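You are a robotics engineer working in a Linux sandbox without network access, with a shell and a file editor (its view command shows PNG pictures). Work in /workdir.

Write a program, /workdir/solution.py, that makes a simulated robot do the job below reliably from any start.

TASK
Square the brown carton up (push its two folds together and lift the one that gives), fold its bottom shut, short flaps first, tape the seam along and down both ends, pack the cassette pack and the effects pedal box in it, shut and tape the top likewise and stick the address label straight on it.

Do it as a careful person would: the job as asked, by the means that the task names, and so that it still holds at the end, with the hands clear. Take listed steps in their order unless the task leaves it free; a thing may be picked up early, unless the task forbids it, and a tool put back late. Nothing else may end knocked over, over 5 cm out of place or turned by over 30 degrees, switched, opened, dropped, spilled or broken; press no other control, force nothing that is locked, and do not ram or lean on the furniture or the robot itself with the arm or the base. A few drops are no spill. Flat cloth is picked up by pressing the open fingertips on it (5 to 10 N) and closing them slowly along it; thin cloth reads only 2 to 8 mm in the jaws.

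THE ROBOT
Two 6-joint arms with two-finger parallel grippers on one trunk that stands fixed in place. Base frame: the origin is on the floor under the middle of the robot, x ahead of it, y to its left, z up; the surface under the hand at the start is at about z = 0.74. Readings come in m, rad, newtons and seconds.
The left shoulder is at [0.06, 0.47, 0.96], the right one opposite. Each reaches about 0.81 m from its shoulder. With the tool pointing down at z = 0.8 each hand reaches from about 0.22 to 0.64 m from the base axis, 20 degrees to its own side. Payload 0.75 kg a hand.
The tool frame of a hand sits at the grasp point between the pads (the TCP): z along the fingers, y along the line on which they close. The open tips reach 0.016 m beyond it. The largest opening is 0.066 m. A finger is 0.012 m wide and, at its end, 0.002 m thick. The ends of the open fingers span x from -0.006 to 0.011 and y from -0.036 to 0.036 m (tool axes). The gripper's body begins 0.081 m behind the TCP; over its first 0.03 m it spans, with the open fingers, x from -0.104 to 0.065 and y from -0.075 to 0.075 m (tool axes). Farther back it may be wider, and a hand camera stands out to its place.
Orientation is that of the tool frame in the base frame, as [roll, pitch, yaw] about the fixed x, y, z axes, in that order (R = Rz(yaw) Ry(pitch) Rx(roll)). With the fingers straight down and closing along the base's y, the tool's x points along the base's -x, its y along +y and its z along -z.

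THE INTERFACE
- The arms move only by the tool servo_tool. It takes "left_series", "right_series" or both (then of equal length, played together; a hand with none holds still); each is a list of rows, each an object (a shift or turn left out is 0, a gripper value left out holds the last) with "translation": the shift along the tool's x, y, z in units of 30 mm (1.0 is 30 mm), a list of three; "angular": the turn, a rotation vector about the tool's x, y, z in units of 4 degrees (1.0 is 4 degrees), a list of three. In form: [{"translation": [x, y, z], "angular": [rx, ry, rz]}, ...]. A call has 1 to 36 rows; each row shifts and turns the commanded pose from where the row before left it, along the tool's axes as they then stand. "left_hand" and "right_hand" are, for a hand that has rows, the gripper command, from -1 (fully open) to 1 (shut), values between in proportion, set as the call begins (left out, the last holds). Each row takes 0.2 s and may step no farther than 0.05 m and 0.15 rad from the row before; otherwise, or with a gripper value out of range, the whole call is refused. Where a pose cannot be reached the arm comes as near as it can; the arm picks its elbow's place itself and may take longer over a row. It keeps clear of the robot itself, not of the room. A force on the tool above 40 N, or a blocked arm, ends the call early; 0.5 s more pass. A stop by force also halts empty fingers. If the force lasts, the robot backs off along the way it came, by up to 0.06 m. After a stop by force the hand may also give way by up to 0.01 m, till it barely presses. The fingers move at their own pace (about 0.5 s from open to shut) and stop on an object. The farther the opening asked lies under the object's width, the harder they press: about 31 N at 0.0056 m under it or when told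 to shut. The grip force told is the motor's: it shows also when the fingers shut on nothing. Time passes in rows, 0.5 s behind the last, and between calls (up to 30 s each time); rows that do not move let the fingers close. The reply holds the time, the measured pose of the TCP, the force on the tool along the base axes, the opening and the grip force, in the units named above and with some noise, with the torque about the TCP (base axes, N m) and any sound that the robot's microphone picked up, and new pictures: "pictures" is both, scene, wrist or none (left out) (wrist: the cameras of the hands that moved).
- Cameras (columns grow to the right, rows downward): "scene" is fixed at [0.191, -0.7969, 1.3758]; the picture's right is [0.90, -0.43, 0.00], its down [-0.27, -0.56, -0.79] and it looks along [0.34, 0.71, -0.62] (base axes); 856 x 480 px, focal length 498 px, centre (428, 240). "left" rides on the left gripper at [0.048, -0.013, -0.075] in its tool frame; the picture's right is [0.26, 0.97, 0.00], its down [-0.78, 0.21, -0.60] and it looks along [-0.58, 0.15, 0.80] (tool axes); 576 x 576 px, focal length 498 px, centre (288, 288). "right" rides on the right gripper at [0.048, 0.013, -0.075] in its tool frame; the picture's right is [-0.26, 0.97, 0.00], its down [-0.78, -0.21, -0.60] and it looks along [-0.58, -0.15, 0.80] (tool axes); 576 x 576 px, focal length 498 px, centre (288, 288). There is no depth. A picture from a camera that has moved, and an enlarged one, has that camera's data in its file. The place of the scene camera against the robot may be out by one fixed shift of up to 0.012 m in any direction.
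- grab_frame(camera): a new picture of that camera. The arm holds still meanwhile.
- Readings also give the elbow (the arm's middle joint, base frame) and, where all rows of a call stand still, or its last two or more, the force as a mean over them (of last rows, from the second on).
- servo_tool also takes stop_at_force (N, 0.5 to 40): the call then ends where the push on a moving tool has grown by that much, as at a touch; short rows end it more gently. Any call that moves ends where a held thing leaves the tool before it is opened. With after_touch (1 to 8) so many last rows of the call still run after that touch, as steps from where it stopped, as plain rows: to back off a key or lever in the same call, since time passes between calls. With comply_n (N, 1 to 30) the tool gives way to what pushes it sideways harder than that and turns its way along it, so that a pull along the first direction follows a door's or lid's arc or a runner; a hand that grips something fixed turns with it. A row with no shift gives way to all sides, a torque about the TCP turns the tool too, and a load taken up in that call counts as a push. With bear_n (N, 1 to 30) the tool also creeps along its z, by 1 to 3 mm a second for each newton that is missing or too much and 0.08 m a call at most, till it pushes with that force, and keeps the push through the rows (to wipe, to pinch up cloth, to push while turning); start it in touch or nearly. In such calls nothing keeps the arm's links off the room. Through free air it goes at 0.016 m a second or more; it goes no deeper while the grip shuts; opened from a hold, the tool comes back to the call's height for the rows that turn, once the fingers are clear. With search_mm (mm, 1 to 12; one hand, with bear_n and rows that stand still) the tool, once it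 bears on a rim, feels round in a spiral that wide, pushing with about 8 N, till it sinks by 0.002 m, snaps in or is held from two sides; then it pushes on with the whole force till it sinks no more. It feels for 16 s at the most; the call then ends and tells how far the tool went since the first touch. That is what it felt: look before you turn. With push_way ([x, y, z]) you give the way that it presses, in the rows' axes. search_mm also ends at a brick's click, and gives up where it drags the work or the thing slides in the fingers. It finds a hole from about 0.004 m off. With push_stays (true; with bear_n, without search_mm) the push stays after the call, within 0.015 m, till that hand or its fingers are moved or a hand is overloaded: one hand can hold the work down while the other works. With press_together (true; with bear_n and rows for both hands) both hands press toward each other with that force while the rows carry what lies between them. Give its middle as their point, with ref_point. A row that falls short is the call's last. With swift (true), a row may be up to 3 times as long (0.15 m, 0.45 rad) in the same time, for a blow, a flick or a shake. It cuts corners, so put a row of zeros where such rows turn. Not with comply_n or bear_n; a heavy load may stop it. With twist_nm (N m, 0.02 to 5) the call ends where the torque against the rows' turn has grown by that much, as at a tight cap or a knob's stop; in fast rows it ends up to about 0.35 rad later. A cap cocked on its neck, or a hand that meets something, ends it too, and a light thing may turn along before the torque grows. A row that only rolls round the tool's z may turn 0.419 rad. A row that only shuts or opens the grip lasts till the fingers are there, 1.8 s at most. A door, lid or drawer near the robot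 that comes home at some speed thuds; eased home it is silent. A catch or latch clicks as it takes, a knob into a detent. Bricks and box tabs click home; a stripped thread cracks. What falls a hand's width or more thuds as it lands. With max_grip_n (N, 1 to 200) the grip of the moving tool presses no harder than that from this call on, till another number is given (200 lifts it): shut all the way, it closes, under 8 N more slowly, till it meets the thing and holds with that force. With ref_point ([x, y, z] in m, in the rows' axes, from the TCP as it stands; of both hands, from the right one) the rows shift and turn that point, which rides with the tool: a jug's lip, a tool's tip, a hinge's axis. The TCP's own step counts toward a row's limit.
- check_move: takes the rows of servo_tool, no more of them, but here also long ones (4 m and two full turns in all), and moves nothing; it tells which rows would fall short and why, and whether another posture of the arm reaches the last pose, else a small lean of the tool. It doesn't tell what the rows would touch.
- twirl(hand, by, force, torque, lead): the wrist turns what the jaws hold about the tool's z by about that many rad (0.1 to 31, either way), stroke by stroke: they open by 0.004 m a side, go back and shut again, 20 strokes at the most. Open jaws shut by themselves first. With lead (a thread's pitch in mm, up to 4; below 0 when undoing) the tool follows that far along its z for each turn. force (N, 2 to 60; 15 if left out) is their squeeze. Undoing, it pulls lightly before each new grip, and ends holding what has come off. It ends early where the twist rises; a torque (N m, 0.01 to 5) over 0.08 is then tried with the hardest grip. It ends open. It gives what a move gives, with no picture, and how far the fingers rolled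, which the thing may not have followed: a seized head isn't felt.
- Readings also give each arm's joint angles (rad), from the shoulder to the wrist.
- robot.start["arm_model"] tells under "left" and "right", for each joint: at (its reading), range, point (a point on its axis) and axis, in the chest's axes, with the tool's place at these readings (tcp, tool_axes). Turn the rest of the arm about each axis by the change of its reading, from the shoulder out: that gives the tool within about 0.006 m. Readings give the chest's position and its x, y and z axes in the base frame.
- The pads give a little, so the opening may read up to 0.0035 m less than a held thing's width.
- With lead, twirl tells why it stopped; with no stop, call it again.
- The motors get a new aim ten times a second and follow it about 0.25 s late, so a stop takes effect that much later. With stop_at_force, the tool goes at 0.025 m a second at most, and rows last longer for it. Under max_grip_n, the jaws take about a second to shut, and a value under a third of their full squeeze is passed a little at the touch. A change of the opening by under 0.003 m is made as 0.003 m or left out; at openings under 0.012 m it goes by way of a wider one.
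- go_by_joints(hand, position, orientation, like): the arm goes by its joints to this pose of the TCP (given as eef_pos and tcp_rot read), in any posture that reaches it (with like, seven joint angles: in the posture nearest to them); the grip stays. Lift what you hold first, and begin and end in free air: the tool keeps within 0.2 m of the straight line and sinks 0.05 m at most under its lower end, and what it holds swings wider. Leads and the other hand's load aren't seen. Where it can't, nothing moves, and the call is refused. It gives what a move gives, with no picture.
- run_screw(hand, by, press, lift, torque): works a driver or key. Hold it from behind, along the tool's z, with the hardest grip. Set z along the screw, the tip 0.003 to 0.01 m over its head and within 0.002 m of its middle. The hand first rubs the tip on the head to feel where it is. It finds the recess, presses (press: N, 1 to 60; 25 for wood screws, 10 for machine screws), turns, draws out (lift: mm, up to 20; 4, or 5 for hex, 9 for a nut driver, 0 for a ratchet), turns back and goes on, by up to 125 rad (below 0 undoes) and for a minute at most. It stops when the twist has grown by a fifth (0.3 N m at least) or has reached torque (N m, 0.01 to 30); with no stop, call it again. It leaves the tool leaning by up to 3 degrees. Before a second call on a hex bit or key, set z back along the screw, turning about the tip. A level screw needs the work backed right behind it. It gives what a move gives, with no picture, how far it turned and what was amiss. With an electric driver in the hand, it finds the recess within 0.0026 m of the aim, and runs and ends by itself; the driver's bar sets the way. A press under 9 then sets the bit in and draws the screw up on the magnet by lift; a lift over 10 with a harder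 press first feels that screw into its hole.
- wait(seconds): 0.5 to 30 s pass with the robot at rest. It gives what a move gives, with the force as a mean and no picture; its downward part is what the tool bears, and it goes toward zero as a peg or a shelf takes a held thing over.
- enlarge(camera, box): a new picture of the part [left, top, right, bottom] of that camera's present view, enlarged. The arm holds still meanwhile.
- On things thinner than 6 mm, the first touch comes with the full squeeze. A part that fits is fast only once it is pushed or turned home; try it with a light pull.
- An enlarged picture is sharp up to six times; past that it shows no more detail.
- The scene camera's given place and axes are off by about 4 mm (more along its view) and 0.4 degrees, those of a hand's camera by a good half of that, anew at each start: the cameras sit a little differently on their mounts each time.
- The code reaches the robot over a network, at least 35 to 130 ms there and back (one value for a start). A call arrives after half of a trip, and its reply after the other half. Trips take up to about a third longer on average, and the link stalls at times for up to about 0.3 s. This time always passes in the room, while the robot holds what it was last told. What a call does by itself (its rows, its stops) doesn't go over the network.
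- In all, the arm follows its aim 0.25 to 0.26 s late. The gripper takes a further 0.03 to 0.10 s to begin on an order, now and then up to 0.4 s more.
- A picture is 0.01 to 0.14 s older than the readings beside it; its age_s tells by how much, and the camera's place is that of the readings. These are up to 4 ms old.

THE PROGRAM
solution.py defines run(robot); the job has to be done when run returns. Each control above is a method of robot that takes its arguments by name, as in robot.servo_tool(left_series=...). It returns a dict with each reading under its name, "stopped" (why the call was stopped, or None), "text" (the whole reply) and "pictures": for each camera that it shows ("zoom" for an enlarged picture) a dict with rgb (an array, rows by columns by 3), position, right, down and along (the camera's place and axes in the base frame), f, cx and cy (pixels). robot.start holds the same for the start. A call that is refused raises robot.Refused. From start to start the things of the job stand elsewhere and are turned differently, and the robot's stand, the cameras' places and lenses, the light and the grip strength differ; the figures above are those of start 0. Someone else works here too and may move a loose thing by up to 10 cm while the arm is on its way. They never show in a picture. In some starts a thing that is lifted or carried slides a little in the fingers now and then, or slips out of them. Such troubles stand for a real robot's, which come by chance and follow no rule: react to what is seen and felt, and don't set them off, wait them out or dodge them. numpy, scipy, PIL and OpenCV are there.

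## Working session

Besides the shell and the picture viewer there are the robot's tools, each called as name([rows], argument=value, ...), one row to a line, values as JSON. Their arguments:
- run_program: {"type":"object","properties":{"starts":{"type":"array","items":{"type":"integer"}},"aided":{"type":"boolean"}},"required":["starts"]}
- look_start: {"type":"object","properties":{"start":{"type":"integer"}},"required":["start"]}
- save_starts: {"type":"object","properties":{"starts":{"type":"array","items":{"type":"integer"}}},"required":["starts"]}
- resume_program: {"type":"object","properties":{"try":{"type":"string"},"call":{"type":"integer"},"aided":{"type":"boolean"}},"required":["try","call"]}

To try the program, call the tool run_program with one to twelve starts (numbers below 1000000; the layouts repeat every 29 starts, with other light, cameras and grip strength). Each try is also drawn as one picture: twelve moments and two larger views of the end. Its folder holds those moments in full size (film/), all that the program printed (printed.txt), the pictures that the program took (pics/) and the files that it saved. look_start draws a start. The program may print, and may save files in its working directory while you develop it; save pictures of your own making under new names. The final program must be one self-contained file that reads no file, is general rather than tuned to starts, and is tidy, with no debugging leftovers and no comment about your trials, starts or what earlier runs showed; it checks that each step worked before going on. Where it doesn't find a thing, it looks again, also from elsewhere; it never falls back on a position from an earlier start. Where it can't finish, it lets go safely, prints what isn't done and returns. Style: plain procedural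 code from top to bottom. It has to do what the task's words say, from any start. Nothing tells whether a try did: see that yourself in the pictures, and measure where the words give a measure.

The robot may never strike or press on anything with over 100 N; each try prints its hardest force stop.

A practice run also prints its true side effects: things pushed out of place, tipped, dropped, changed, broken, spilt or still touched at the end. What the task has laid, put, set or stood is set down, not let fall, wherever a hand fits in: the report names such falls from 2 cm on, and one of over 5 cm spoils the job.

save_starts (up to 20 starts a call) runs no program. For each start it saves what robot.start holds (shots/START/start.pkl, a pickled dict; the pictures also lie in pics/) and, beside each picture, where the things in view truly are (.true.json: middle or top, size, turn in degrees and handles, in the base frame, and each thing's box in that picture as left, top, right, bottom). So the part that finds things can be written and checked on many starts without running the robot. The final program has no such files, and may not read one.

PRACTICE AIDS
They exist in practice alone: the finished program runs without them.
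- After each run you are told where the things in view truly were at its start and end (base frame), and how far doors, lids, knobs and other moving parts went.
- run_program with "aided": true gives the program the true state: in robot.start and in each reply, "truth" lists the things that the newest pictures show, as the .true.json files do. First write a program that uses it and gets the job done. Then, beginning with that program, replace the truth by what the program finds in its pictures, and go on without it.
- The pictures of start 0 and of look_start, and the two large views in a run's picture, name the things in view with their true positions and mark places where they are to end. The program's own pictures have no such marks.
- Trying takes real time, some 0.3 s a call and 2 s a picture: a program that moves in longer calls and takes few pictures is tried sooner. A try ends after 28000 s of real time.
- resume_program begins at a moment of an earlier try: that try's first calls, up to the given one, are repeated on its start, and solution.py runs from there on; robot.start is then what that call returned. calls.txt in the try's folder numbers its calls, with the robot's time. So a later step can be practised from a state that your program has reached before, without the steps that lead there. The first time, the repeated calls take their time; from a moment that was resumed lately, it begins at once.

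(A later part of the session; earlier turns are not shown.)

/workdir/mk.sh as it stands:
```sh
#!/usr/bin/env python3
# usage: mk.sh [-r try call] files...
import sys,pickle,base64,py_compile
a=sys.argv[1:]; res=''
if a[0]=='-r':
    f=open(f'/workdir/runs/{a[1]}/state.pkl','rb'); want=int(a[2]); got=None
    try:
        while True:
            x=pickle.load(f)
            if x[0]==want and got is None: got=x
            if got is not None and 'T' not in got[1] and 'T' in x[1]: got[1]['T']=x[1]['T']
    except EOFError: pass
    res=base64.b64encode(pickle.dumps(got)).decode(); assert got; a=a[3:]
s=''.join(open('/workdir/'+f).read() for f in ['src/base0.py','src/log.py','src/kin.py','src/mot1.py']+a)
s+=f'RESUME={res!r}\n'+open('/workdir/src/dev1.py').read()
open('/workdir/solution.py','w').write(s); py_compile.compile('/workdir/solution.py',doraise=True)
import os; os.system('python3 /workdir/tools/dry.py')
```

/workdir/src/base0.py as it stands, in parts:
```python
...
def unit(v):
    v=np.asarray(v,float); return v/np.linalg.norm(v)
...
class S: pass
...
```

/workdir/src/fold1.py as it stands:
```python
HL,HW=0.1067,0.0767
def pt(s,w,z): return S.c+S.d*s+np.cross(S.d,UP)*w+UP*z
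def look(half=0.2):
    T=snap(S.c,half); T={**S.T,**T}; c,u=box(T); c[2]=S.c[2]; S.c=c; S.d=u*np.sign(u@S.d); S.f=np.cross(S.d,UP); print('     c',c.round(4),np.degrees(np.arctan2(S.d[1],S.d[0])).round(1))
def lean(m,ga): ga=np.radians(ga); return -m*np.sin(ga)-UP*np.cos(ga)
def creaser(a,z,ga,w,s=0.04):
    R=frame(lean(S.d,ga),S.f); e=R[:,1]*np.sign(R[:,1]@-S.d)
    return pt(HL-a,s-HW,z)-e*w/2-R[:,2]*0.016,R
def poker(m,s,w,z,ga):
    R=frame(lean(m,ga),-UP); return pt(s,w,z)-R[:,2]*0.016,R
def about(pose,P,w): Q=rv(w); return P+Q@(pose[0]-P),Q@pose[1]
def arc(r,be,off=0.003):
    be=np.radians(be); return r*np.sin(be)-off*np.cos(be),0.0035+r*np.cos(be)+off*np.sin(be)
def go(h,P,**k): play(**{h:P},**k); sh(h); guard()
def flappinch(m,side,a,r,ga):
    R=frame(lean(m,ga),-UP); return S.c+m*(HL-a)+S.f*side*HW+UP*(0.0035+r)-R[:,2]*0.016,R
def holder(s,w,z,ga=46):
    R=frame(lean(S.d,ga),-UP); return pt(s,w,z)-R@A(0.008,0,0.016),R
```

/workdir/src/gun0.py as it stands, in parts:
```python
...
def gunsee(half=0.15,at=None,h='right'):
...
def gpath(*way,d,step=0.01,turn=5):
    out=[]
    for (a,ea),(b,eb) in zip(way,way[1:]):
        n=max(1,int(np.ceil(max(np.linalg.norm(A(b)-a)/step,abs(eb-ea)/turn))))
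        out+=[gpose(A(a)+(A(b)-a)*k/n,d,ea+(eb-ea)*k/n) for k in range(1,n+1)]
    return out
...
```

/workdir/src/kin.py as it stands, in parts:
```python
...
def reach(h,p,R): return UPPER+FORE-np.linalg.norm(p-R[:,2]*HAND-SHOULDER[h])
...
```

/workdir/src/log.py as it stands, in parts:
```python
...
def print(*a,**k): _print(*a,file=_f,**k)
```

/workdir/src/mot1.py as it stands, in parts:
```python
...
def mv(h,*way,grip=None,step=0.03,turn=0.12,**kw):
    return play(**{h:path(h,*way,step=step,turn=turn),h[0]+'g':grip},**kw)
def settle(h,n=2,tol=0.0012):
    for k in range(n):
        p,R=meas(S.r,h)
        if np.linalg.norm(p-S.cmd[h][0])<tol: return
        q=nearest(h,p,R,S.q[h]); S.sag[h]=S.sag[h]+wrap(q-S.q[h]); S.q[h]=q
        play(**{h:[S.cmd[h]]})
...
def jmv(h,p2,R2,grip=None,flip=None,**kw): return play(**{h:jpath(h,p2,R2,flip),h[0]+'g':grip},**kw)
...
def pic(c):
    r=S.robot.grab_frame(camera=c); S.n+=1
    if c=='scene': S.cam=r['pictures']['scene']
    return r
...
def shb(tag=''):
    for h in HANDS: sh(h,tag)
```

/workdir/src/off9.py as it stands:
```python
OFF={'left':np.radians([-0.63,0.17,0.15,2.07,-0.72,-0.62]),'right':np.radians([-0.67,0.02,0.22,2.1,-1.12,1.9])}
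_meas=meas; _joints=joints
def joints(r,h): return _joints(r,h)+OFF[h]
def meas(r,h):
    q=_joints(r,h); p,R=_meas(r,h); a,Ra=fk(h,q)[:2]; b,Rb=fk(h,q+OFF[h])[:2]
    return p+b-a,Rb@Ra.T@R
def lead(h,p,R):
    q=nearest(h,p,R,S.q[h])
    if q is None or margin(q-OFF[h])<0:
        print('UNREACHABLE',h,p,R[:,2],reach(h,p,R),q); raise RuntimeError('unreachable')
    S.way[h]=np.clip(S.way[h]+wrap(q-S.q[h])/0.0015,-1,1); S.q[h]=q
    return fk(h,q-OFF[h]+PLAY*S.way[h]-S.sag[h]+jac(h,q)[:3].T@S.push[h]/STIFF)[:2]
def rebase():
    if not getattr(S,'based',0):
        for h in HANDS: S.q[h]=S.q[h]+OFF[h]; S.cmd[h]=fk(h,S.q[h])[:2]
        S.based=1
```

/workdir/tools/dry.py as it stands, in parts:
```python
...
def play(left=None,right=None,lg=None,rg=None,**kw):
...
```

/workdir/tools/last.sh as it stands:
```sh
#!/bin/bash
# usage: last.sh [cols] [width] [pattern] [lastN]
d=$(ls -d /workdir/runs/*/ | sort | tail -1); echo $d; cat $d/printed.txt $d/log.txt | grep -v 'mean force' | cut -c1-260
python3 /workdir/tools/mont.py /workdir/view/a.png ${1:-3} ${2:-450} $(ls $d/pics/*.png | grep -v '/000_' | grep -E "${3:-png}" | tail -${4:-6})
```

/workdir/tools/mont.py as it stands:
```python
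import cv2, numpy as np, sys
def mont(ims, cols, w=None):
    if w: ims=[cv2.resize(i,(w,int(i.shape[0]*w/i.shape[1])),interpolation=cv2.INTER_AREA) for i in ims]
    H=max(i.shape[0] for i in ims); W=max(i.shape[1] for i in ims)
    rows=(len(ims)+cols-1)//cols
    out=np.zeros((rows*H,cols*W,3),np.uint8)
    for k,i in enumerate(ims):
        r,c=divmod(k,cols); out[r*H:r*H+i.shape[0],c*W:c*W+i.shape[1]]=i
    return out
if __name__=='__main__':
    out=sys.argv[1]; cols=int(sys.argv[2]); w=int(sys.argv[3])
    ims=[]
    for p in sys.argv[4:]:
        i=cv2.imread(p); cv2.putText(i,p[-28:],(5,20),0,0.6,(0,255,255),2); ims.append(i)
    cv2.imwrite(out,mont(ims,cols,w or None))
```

View /workdir/view/a.png

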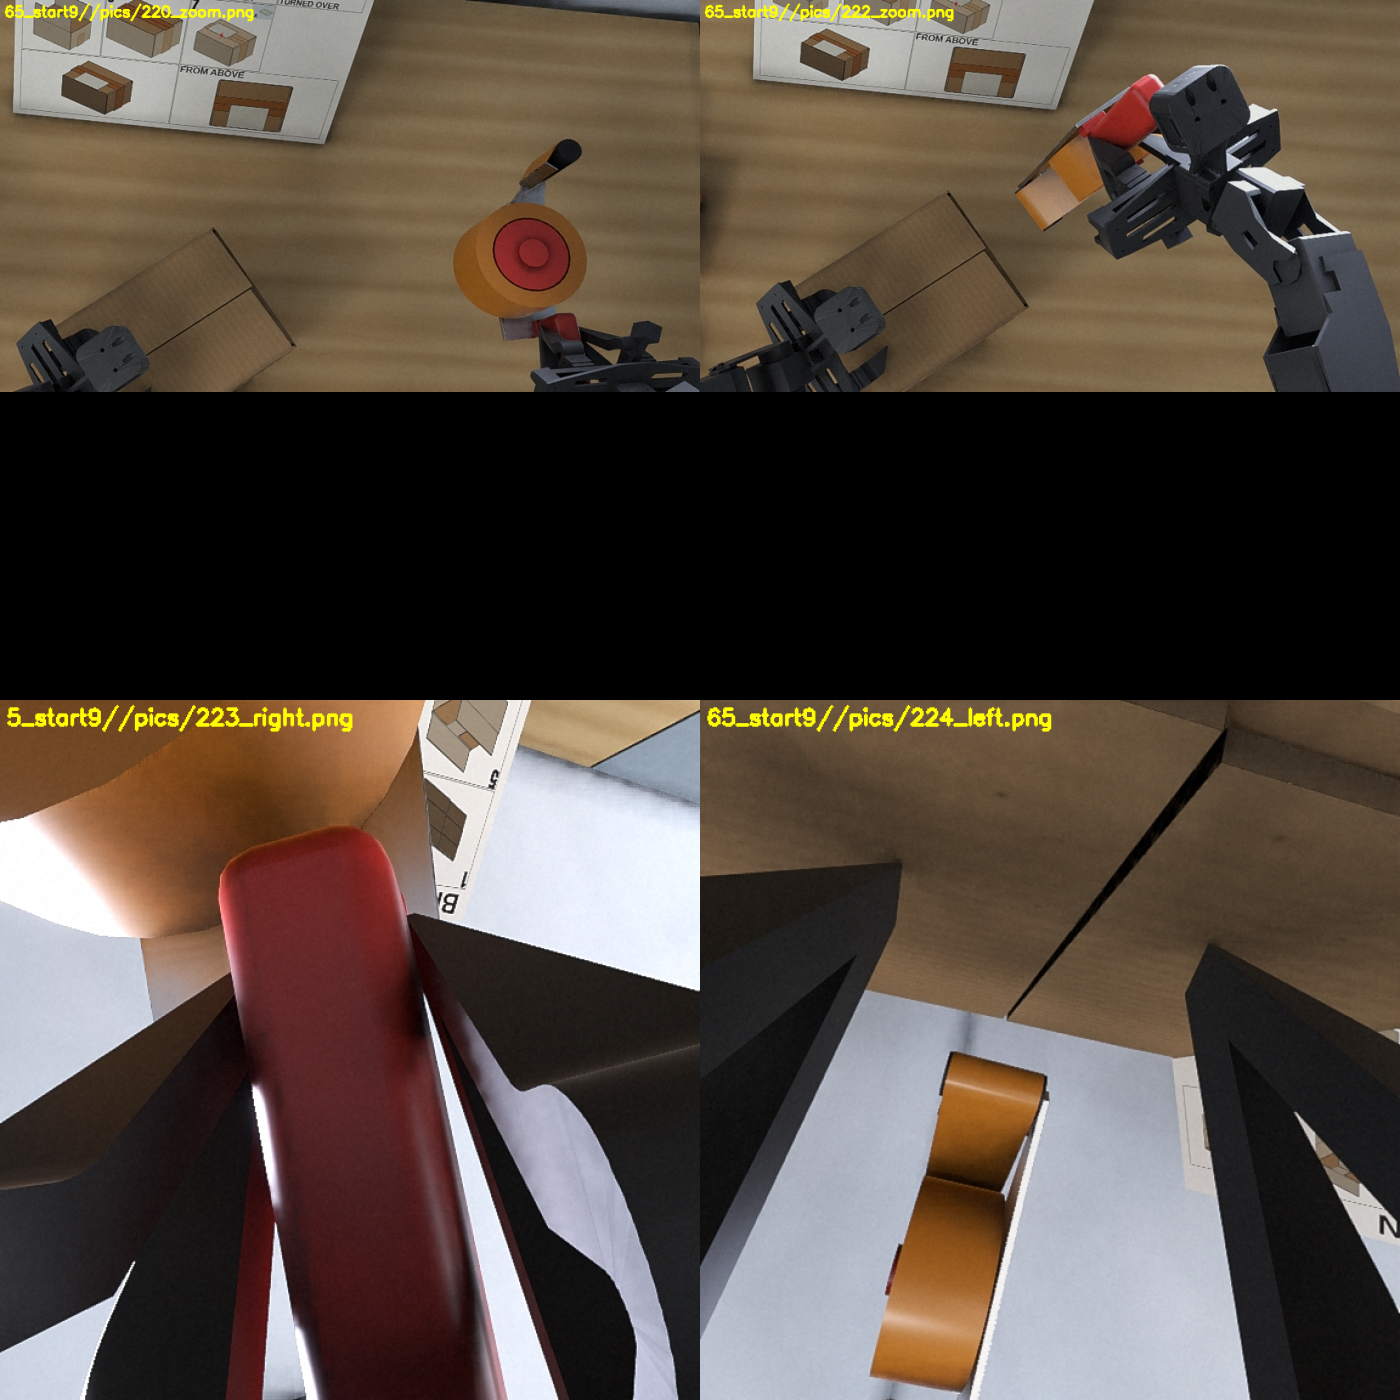

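```bash
cd /workdir; ls view | head -50; ls runs/050_*/pics | head -30; cat exp/t3.py; cat exp/t2.py
```

```text
a.png
b.png
runs/050_start38/pics:
000_left.json
000_left.png
000_right.json
000_right.png
000_scene.json
000_scene.png
002_scene.json
002_scene.png
003_zoom.json
003_zoom.png
005_left.json
005_left.png
008_left.json
008_left.png
011_left.json
011_left.png
014_left.json
014_left.png
016_left.json
016_left.png
018_left.json
018_left.png
021_left.json
021_left.png
023_left.json
023_left.png
025_left.json
025_left.png
028_left.json
def run(robot):
    c=A(0.376,-0.114,0.918); d=dirn(113); e=dirn(115)
    P=lambda s,z:c+d*s+UP*z
    g=S.g
    mv('right',gpose(P(-0.18,0.04),e,65),step=0.005); sh('right'); gunsee(0.15); S.g=g; pic('right'); snap(P(-0.12,0),0.07)
def run(robot):
    c=A(0.376,-0.114,0.918); d=dirn(113); e=dirn(115)
    P=lambda s,z:c+d*s+UP*z
    mv('right',gpose(P(-0.16,-0.05),e,85),step=0.01); settle('right'); gunsee(0.2); sh('right')
    mv('right',gpose(P(-0.12,-0.05),e,85),step=0.005); gunsee(0.2); shb(); g=S.g
    mv('right',gpose(P(-0.105,-0.05),e,85),step=0.005); gunsee(0.2); shb(); S.g=g
    mv('right',gpose(P(-0.105,-0.02),e,85),step=0.005); gunsee(0.2); shb(); S.g=g
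    mv('right',gpose(P(-0.11,0.005),e,85),gpose(P(-0.10,0.006),e,85),step=0.005); gunsee(0.2); shb(); S.g=g
    mv('right',gpose(P(-0.07,0.002),e,85),step=0.005); gunsee(0.2); shb(); S.g=g
    snap(c)
```

```bash
cd /workdir; python3 tools/mont.py view/a.png 3 576 runs/050_start38/pics/005_left.png runs/050_start38/pics/014_left.png runs/050_start38/pics/003_zoom.png
```

```text
(no output)
```

View /workdir/view/a.png

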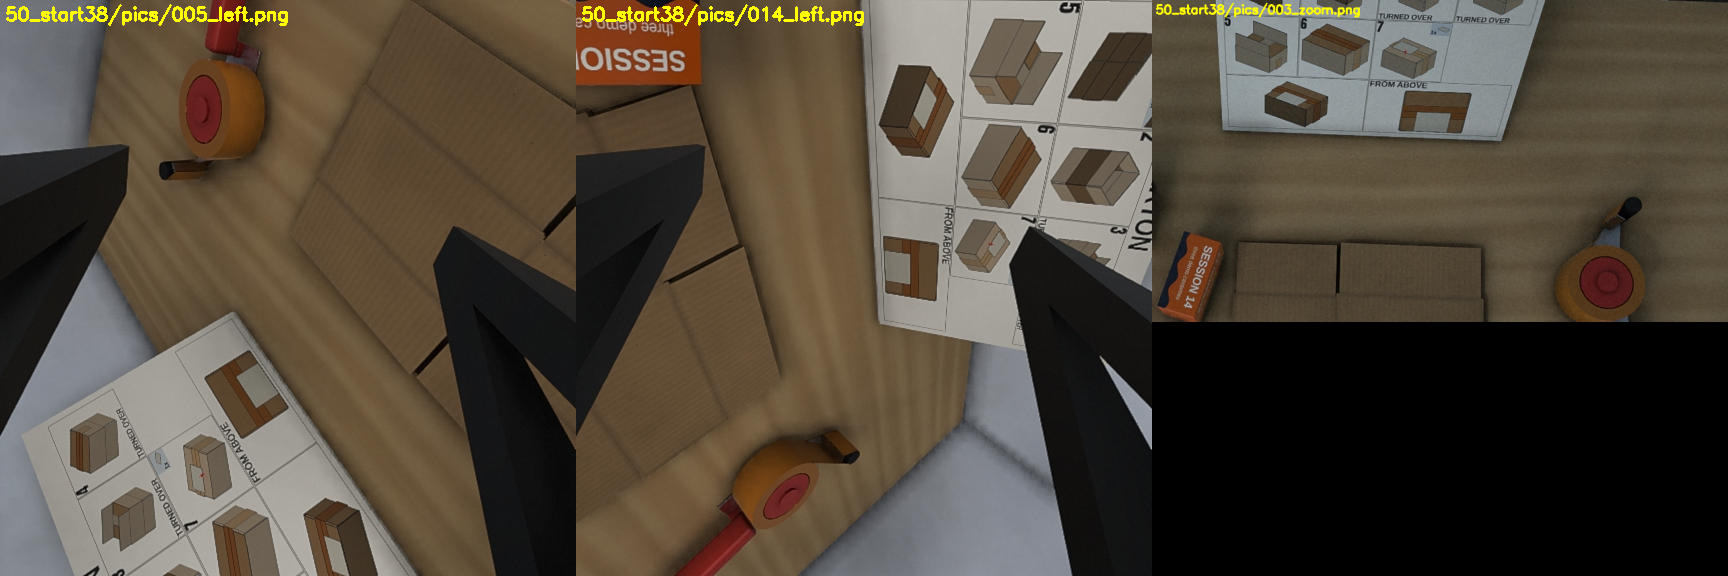

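```bash
cd /workdir; cat > exp/t5.py <<'EOF'
def rp(s,z,w=0): return pt(s,w,0.005+z)
def gm(*way,step=0.005):
    w=[(rp(s,z),e) for s,z,e in way]; play(right=gpath(*w,d=S.d,step=step)); shb()
def see():
    g=S.g; gunsee(0.2); S.g=g; look(); pic('left')
def run(robot):
    E=-0.1085
    gm((-0.17,0.025,80),(-0.15,-0.02,86),(-0.14,-0.055,86),step=0.01); settle('right'); gunsee(0.2)
    gm((-0.14,-0.055,86),(E-0.0115+0.008,-0.055,86)); see()
    gm((E-0.0035,-0.055,86),(E-0.0035,0,86)); see()
    gm((E-0.0035,0,86),(E-0.002,0.004,86),(E+0.002,0.0065,85),(-0.08,0.0065,80)); see()
    gm((-0.08,0.0065,80),(0.01,0.0065,72)); see()
EOF
./mk.sh -r 065_start9 192 src/off9.py src/fold0.py src/fold1.py src/gun0.py exp/t5.py
```

```text
dry ok
```

resume_program(try="065_start9", call=192, aided=true)

```text
start 9: the program ran to its end; ended at 452 s after 20 calls; force stops 0; side effects: post carton back bottom is still touched; post carton front bottom is still touched; post gun is still touched; picture: runs/066_start9/film.png
truly, at the start (base frame, m): brown carton middle [0.49, -0.055, 0.742], turned -90.0 degrees; cassette pack middle [0.548, 0.108, 0.775], turned 164.0 degrees; brown carton inside top [0.445, -0.055, 0.818], turned -90.0 degrees; effects pedal box middle [0.387, 0.18, 0.764], turned -94.0 degrees; address label middle [0.62, 0.24, 0.815], turned -90.0 degrees; brown carton back bottom flap middle [0.401, -0.205, 0.751], turned to 0.0 degrees (shut 90.0, open 0.0); brown carton front bottom flap middle [0.401, -0.055, 0.742], turned to 0.0 degrees (shut 90.0, open 0.0); brown carton back wall middle [0.49, -0.205, 0.751], turned to 178.0 degrees (shut 90.0, open 0.0); brown carton left bottom flap middle [0.405, -0.025, 0.748],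 turned to 0.0 degrees (shut 90.0, open 0.0); brown carton left wall middle [0.49, -0.025, 0.748], turned to 2.0 degrees (shut 90.0, open 0.0); brown carton back top flap middle [0.579, -0.205, 0.751], turned to 0.0 degrees (shut 90.0, open 0.0); brown carton front top flap middle [0.579, -0.055, 0.742], turned to 0.0 degrees (shut 90.0, open 0.0); brown carton left top flap middle [0.575, -0.025, 0.748], turned to 0.0 degrees (shut 90.0, open 0.0); label feeder middle [0.646, 0.24, 0.777], turned -90.0 degrees; red tape gun middle [0.529, -0.486, 0.769], turned 10.0 degrees
truly, at the end (base frame, m): brown carton middle [0.519, -0.09, 0.866], turned 129.0 degrees; cassette pack middle [0.551, 0.159, 0.775], turned 172.0 degrees; brown carton inside top [0.459, -0.139, 0.911], turned 129.0 degrees; effects pedal box middle [0.387, 0.18, 0.764], turned -94.0 degrees; address label middle [0.62, 0.24, 0.815], turned -90.0 degrees; brown carton right bottom flap middle [0.414, -0.085, 0.913], turned to 90.0 degrees (shut 90.0, open 0.0); brown carton back bottom flap middle [0.427, -0.16, 0.917], turned to 90.3 degrees (shut 90.0, open 0.0); red tape gun middle [0.453, -0.132, 1.081], turned -48.0 degrees; brown carton front bottom flap middle [0.489, -0.114, 0.917], turned to 90.3 degrees (shut 90.0, open 0.0); brown carton right wall middle [0.39, -0.054, 0.866], turned to 88.4 degrees (shut 90.0, open 0.0); brown carton back wall middle [0.397, -0.184, 0.866], turned to 91.6 degrees (shut 90.0, open 0.0); brown carton left bottom flap middle [0.502, -0.19, 0.913], turned to 90.0 degrees (shut 90.0, open 0.0); brown carton left wall middle [0.525, -0.22, 0.866], turned to 88.4 degrees (shut 90.0, open 0.0); brown carton back top flap middle [0.397, -0.184, 0.778],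 turned to 0.4 degrees (shut 90.0, open 0.0); label feeder middle [0.646, 0.24, 0.777], turned -90.0 degrees
truly, parts that move: brown carton back bottom flap turns from 90 (shut) to 0 (open) degrees: 0 at the start, -1.2 to 90.3 on the way, 90.3 at the end; brown carton front bottom flap turns from 90 (shut) to 0 (open) degrees: 0 at the start, -0.6 to 90.3 on the way, 90.3 at the end; brown carton back wall turns from 90 (shut) to 0 (open) degrees: 178 at the start, 91.4 to 178 on the way, 91.6 at the end; brown carton left bottom flap turns from 90 (shut) to 0 (open) degrees: 0 at the start, 0 to 107.4 on the way, 90 at the end; brown carton left wall turns from 90 (shut) to 0 (open) degrees: 2 at the start, 2 to 88.6 on the way, 88.4 at the end; brown carton back top flap turns from 90 (shut) to 0 (open) degrees: 0 at the start, -2.5 to 0.4 on the way, 0.4 at the end; brown carton front top flap turns from 90 (shut) to 0 (open) degrees: 0 at the start, 0 to 1.8 on the way, 0.8 at the end; brown carton left top flap turns from 90 (shut) to 0 (open) degrees: 0 at the start, 0 to 1.3 on the way, 1.3 at the end
```

```bash
cd /workdir; tools/last.sh 4 480 left 4
```

```text
/workdir/runs/066_start9/
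[193]  l p [ 0.417 -0.091  0.936] err [ 0.3 -4.9 24. ] [-2.4 -1.7 -0.4] F [-0.2, 0.4, 12.4] w 0.05 0.1
[193]  r p [ 0.564 -0.258  1.057] err [0.4 0.1 6.7] [ 1.  -1.7  0.4] F [0.5, -0.3, -1.7] w 0.0218 32.6
   roller [ 0.546 -0.243  0.864] u [ 0.04 -0.05 -1.  ] w [-0.79 -0.62  0.  ] in tool [141.  34. 120.] rot psi 41.7 yaw -0.1 roll 0.3
[197]  l p [ 0.417 -0.091  0.936] err [ 0.3 -4.9 24. ] [-2.4 -1.7 -0.4] F [1.0, -0.7, 12.0] w 0.05 0.1
[197]  r p [ 0.549 -0.242  1.049] err [ 3.3 -4.3 -1.2] [-0.8 -0.8  0.3] F [8.6, 1.2, -3.2] w 0.0218 33.1
   roller [ 0.534 -0.231  0.861] u [ 0.06 -0.07 -1.  ] w [-0.78 -0.62 -0.  ] in tool [141.  34. 120.] rot psi 41.6 yaw -0.2 roll 1.1
   T[199]: brown carton [0.519, -0.09, 0.866] yaw 129.0 tilt 90 | bb=90 bt=0 bw=92 fb=90 ft=1 lb=90 lw=88 rb=90 rt=-0 rw=88 
     c [ 0.458 -0.137  0.913] 129.0
[201]  l p [ 0.417 -0.091  0.936] err [ 0.3 -4.9 24. ] [-2.4 -1.7 -0.4] F [0.4, 0.4, 12.9] w 0.05 0.2
[201]  r p [ 0.548 -0.242  1.102] err [ 2.4 -4.5 -2.7] [-0.7 -0.6 -0.3] F [2.0, -0.8, -7.2] w 0.0218 33.3
   roller [ 0.532 -0.231  0.916] u [ 0.05 -0.07 -1.  ] w [-0.76 -0.64  0.  ] in tool [142.  34. 118.] rot psi 41.8 yaw -0.1 roll -1.1
   T[203]: brown carton [0.519, -0.09, 0.866] yaw 129.0 tilt 90 | bb=90 bt=0 bw=92 fb=90 ft=1 lb=90 lw=88 rb=90 rt=-0 rw=88 
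     c [ 0.458 -0.137  0.913] 129.0
[205]  l p [ 0.417 -0.091  0.936] err [ 0.3 -4.9 24. ] [-2.4 -1.7 -0.4] F [-0.1, 0.6, 13.2] w 0.05 0.0
[205]  r p [ 0.512 -0.197  1.119] err [-1.2  0.1  6.1] [ 0.6 -0.9 -0.6] F [5.6, 3.7, -1.5] w 0.0218 32.9
   roller [ 0.509 -0.198  0.931] u [ 0.12 -0.13 -0.98] w [-0.78 -0.62 -0.02] in tool [142.  34. 119.] rot psi 41.7 yaw -0.2 roll 0.1
   T[207]: brown carton [0.519, -0.09, 0.866] yaw 129.0 tilt 90 | bb=90 bt=0 bw=92 fb=90 ft=1 lb=90 lw=88 rb=90 rt=-0 rw=88 
     c [ 0.458 -0.137  0.913] 129.0
   text: ['heard: rip']
[209]  l p [ 0.417 -0.091  0.936] err [ 0.3 -4.9 23.9] [-2.4 -1.7 -0.4] F [0.1, -0.2, 12.6] w 0.05 0.0
[209]  r p [ 0.437 -0.105  1.116] err [-2.9  1.5  5.2] [-0.1 -1.5 -0.3] F [-3.0, -6.0, -4.3] w 0.0218 33.0
   roller [ 0.454 -0.129  0.931] u [ 0.22 -0.24 -0.95] w [-0.77 -0.64 -0.02] in tool [141.  33. 119.] rot psi 41.9 yaw -0.0 roll -0.7
   T[211]: brown carton [0.519, -0.09, 0.866] yaw 129.0 tilt 90 | bb=90 bt=0 bw=92 fb=90 ft=1 lb=90 lw=88 rb=90 rt=-0 rw=88 
     c [ 0.458 -0.137  0.913] 129.0
```

View /workdir/view/a.png

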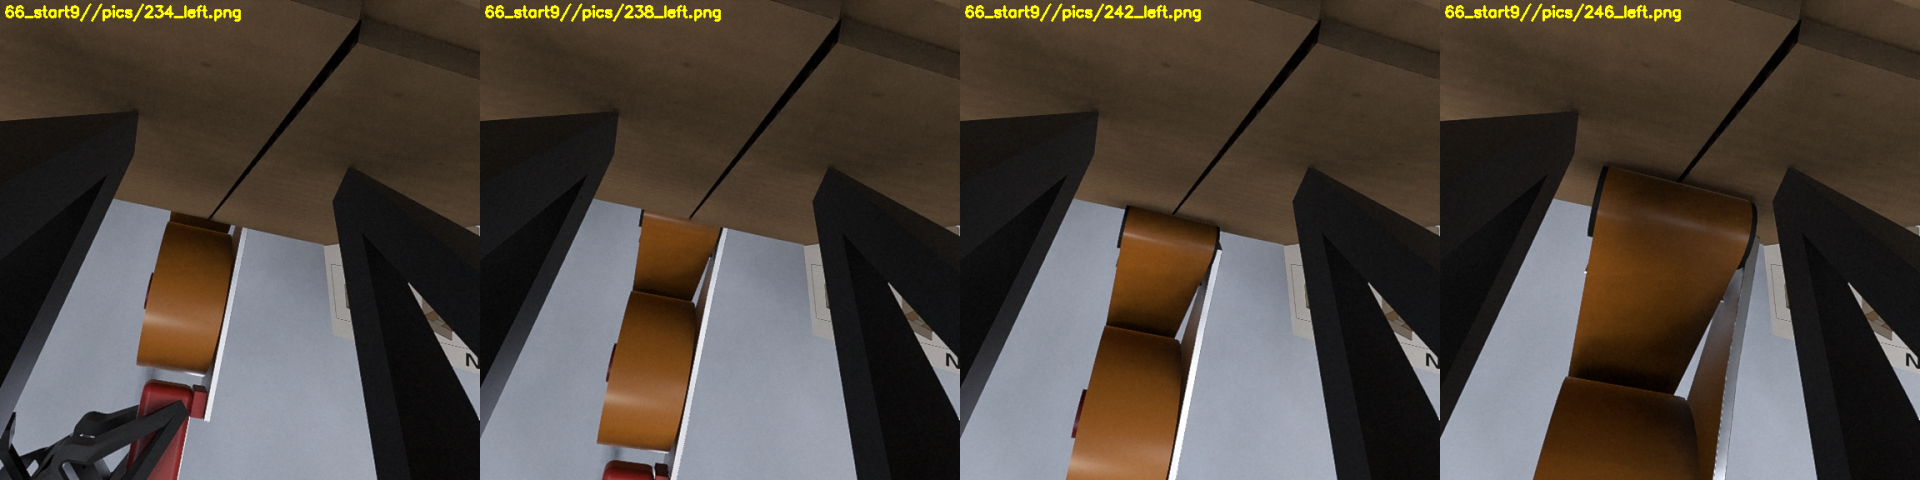

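```bash
cd /workdir; tools/last.sh 2 856 zoom 4 >/dev/null; ls runs/066_start9/film
```

```text
00_311s.png
01_330s.png
02_330s.png
03_351s.png
04_371s.png
05_371s.png
06_394s.png
07_394s.png
08_416s.png
09_439s.png
10_439s.png
11_452s.png
```

View /workdir/view/a.png

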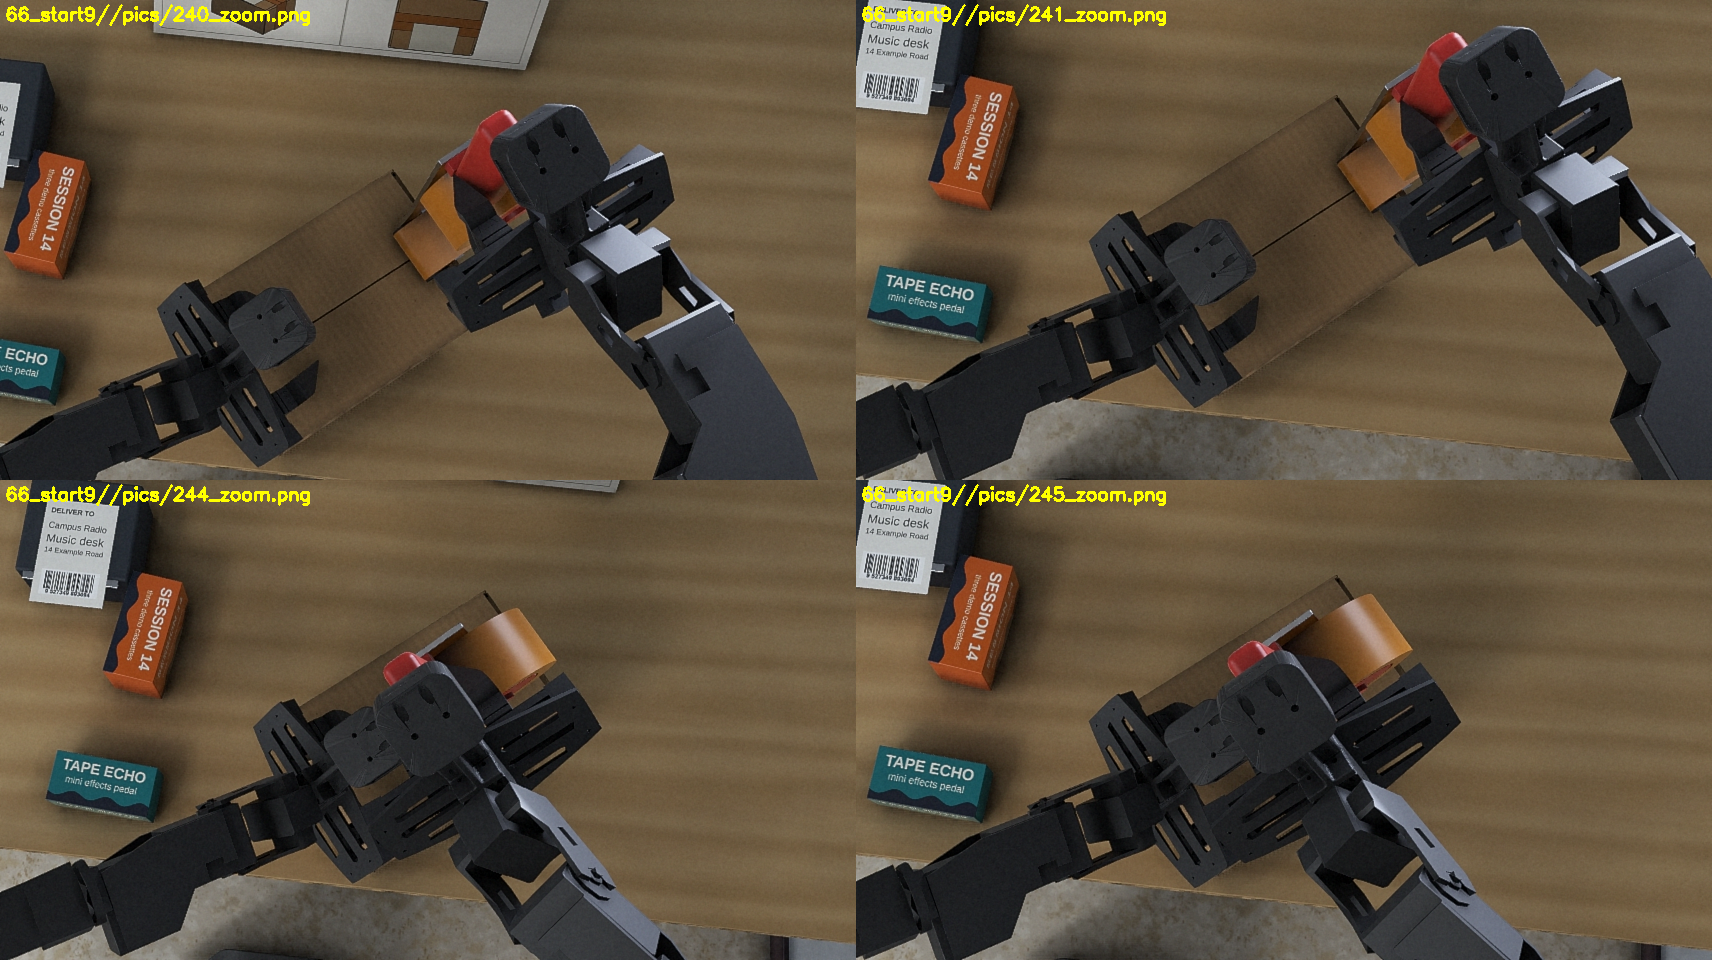

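View /workdir/runs/066_start9/film.png

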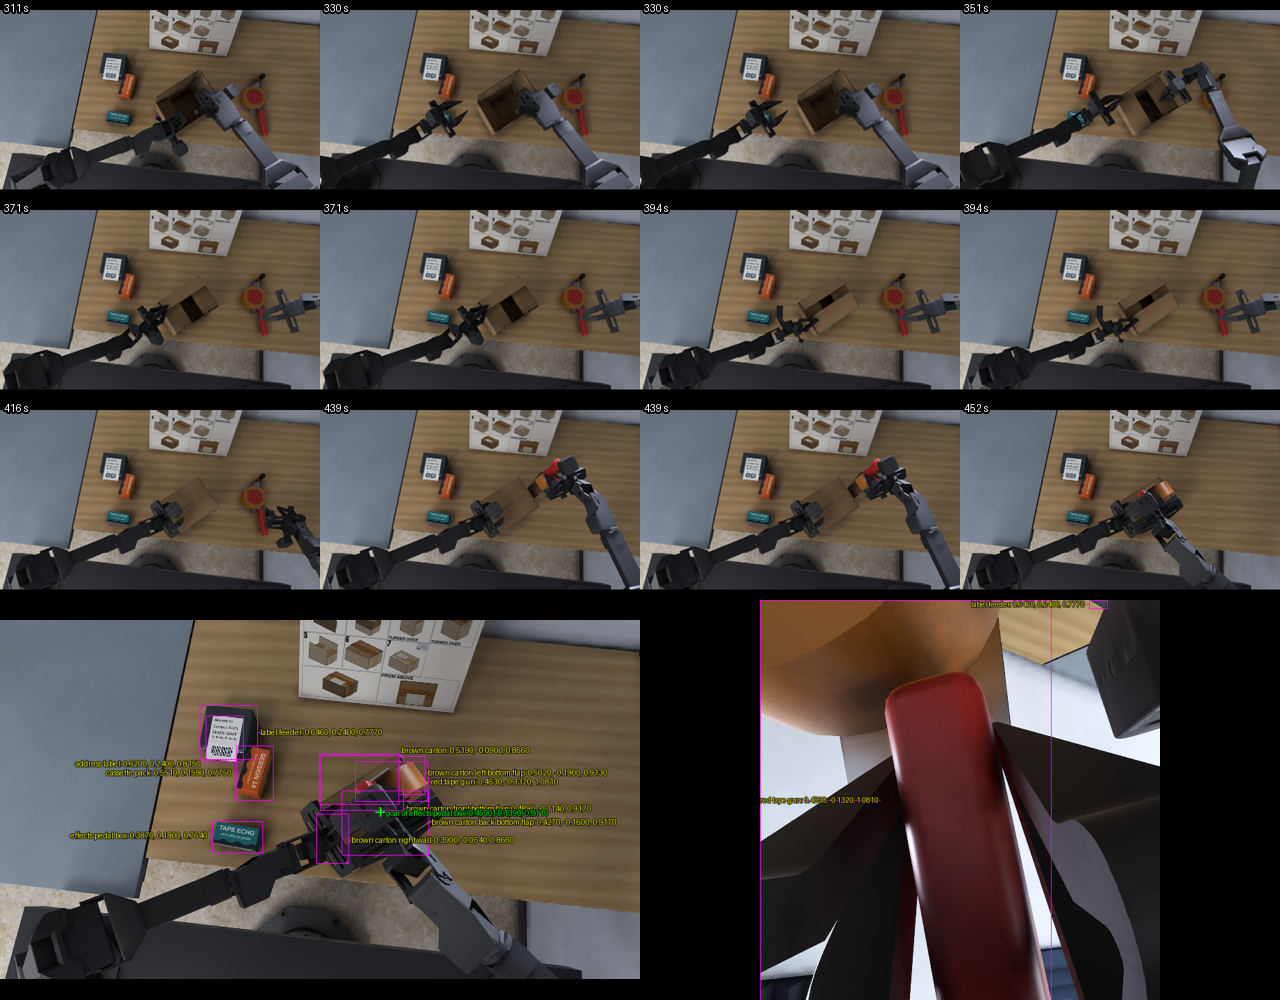

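```bash
cd /workdir; cat > src/tape0.py <<'EOF'
def rp(s,z,w=0): return pt(s,w,0.005+z)
def gm(*way,step=0.005):
    w=[(rp(s,z),e) for s,z,e in way]; play(right=gpath(*w,d=S.d,step=step)); shb()
def see():
    g=S.g; gunsee(0.2); S.g=g; look(); pic('left')
def side(z,s=0.06,w=0.058,k=1.0,ga=58): return poker(unit(S.d+S.f*k),s,w,z,ga)
EOF
cat > exp/t6.py <<'EOF'
def run(robot):
    E=0.1085
    mv('left',holder(0.06,0,0.01),holder(0.075,0,0.025),holder(0.12,0.0,0.035),step=0.006); see()
    jmv('left',*side(0.04,0.08,0.08),grip=1); mv('left',side(0.012)); settle('left'); print(np.degrees(S.q['left']).round())
    mv('left',side(-0.012),step=0.005); shb()
    gm((0.01,0.0065,72),(0.06,0.0065,58),(E-0.002,0.0065,45)); see()
    gm((E-0.002,0.0065,45),(E+0.002,0.004,44),(E+0.0035,0,43),(E+0.0035,-0.055,35)); see()
    print(np.degrees(S.q['right']).round(),reach('right',*S.cmd['right']))
EOF
./mk.sh -r 066_start9 212 src/off9.py src/fold0.py src/fold1.py src/gun0.py src/tape0.py exp/t6.py; tail -2 runs/066_start9/calls.txt
```

```text
  near jmv('left',*side(0.04,0.08,0.08),grip=1); mv('left | Lf+tip/wA:-1 Lf-tip/wA:-0
  near mv('left',side(-0.012),step=0.005); shb() | Lf+tip/wfar:-2 Lf-tip/wfar:-1 Lf-/wfar:1
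  near gm((E-0.002,0.0065,45),(E+0.002,0.004,44),(E+0.003 | Rplate/wA:-2 Rplate/A:-1
dry ok
[-39.  46.  60. -62.  54.  88.]
211 452.0 s enlarge
212 452.1 s grab_frame
```

resume_program(try="066_start9", call=212, aided=true)

```text
start 9: the program ran to its end; ended at 473 s after 17 calls; force stops 0; side effects: post carton front bottom is still touched; post gun is still touched; picture: runs/067_start9/film.png
truly, at the start (base frame, m): brown carton middle [0.49, -0.055, 0.742], turned -90.0 degrees; cassette pack middle [0.548, 0.108, 0.775], turned 164.0 degrees; brown carton inside top [0.445, -0.055, 0.818], turned -90.0 degrees; effects pedal box middle [0.387, 0.18, 0.764], turned -94.0 degrees; address label middle [0.62, 0.24, 0.815], turned -90.0 degrees; brown carton back bottom flap middle [0.401, -0.205, 0.751], turned to 0.0 degrees (shut 90.0, open 0.0); brown carton front bottom flap middle [0.401, -0.055, 0.742], turned to 0.0 degrees (shut 90.0, open 0.0); brown carton back wall middle [0.49, -0.205, 0.751], turned to 178.0 degrees (shut 90.0, open 0.0); brown carton left bottom flap middle [0.405, -0.025, 0.748], turned to 0.0 degrees (shut 90.0, open 0.0); brown carton left wall middle [0.49, -0.025, 0.748], turned to 2.0 degrees (shut 90.0, open 0.0); brown carton back top flap middle [0.579, -0.205, 0.751], turned to 0.0 degrees (shut 90.0, open 0.0); brown carton front top flap middle [0.579, -0.055, 0.742], turned to 0.0 degrees (shut 90.0, open 0.0); brown carton left top flap middle [0.575, -0.025, 0.748], turned to 0.0 degrees (shut 90.0, open 0.0); label feeder middle [0.646, 0.24, 0.777], turned -90.0 degrees; red tape gun middle [0.529, -0.486, 0.769], turned 10.0 degrees
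truly, at the end (base frame, m): brown carton middle [0.519, -0.09, 0.866], turned 129.0 degrees; cassette pack middle [0.551, 0.159, 0.775], turned 172.0 degrees; brown carton inside top [0.459, -0.139, 0.911], turned 129.0 degrees; effects pedal box middle [0.387, 0.18, 0.764], turned -94.0 degrees; address label middle [0.62, 0.24, 0.815], turned -90.0 degrees; brown carton right bottom flap middle [0.414, -0.085, 0.913], turned to 89.7 degrees (shut 90.0, open 0.0); red tape gun middle [0.326, 0.021, 0.98], turned -49.0 degrees; brown carton front bottom flap middle [0.489, -0.114, 0.917], turned to 90.0 degrees (shut 90.0, open 0.0); brown carton right wall middle [0.391, -0.054, 0.866], turned to 88.4 degrees (shut 90.0, open 0.0); brown carton back bottom flap middle [0.427, -0.16, 0.917], turned to 90.0 degrees (shut 90.0, open 0.0); brown carton left bottom flap middle [0.502, -0.19, 0.913], turned to 89.7 degrees (shut 90.0, open 0.0); brown carton back wall middle [0.397, -0.184, 0.866], turned to 91.6 degrees (shut 90.0, open 0.0); brown carton right top flap middle [0.391, -0.054, 0.782], turned to -0.0 degrees (shut 90.0, open 0.0); brown carton left wall middle [0.525, -0.22, 0.866], turned to 88.4 degrees (shut 90.0, open 0.0); brown carton back top flap middle [0.397, -0.184, 0.778], turned to 0.4 degrees (shut 90.0, open 0.0); label feeder middle [0.646, 0.24, 0.777], turned -90.0 degrees
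truly, parts that move: brown carton back bottom flap turns from 90 (shut) to 0 (open) degrees: 0 at the start, 0 to 90.3 on the way, 90 at the end; brown carton front bottom flap turns from 90 (shut) to 0 (open) degrees: 0 at the start, 0 to 90.3 on the way, 90 at the end; brown carton back wall turns from 90 (shut) to 0 (open) degrees: 178 at the start, 91.6 to 178 on the way, 91.6 at the end; brown carton left bottom flap turns from 90 (shut) to 0 (open) degrees: 0 at the start, 0 to 90 on the way, 89.7 at the end; brown carton left wall turns from 90 (shut) to 0 (open) degrees: 2 at the start, 2 to 88.4 on the way, 88.4 at the end; brown carton back top flap turns from 90 (shut) to 0 (open) degrees: 0 at the start, 0 to 0.4 on the way, 0.4 at the end; brown carton front top flap turns from 90 (shut) to 0 (open) degrees: 0 at the start, 0 to 0 on the way, 0 at the end; brown carton left top flap turns from 90 (shut) to 0 (open) degrees: 0 at the start, 0 to 0 on the way, 0 at the end
```

```bash
cd /workdir; tools/last.sh 3 600 . 9
```

```text
/workdir/runs/067_start9/
   text: ['heard: rip']
   roller [ 0.454 -0.128  0.931] u [ 0.22 -0.24 -0.95] w [-0.77 -0.64 -0.02] in tool [142.  33. 119.] rot psi 41.8 yaw -0.2 roll -0.8
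   T[215]: brown carton [0.519, -0.09, 0.866] yaw 129.0 tilt 90 | bb=90 bt=0 bw=92 fb=90 lb=90 lw=88 rb=90 rt=-0 rw=88 
     c [ 0.458 -0.137  0.913] 129.0
[-39.  46.  60. -62.  54.  88.]
[221]  l p [ 0.468 -0.045  0.934] err [ 1.4 -4.4 24.6] [-2.3 -1.2  0.3] F [2.4, -3.0, 12.5] w 0.0 25.7
[221]  r p [ 0.437 -0.104  1.117] err [-2.7  3.1  5.5] [ 0.1 -1.5 -0.4] F [-0.2, -2.1, -2.9] w 0.0218 33.4
   text: ['heard: snap']
[222]  l p [ 0.468 -0.045  0.934] err [ 1.  -4.8 24.4] [-2.6 -1.   0.4] F [1.4, -0.9, 14.7] w 0.0 26.2
[222]  r p [0.318 0.038 1.079] err [-9.2  5.8 -0.3] [ 0.1 -2.7  0.7] F [-1.7, -7.8, -4.8] w 0.0218 33.3
   roller [ 0.39  -0.048  0.928] u [ 0.49 -0.54 -0.69] w [-0.76 -0.64 -0.03] in tool [141.  33. 120.] rot psi 42.0 yaw -0.1 roll -0.1
   T[224]: brown carton [0.519, -0.09, 0.866] yaw 129.0 tilt 90 | bb=90 bt=0 bw=92 fb=90 lb=90 lw=88 rb=90 rt=-0 rw=88 
     c [ 0.458 -0.137  0.913] 129.0
   text: ['heard: rip']
[226]  l p [ 0.468 -0.045  0.934] err [ 1.  -4.9 24.4] [-2.6 -0.9  0.4] F [0.9, -0.4, 14.9] w 0.0 25.5
[226]  r p [0.3  0.06 0.99] err [-8.3  4.6 -6.8] [ 1.2 -1.9  0.4] F [-1.9, -5.0, -2.5] w 0.0218 33.6
   roller [ 0.384 -0.043  0.857] u [ 0.54 -0.62 -0.58] w [-0.77 -0.64 -0.04] in tool [142.  33. 119.] rot psi 41.7 yaw 0.4 roll 0.1
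   T[228]: brown carton [0.519, -0.09, 0.866] yaw 129.0 tilt 90 | bb=90 bt=0 bw=92 fb=90 lb=90 lw=88 rb=90 rt=-0 rw=88 
     c [ 0.458 -0.137  0.913] 129.0
[ 83.  38.  68. -70.  75.  39.] 0.07339151545804268
```

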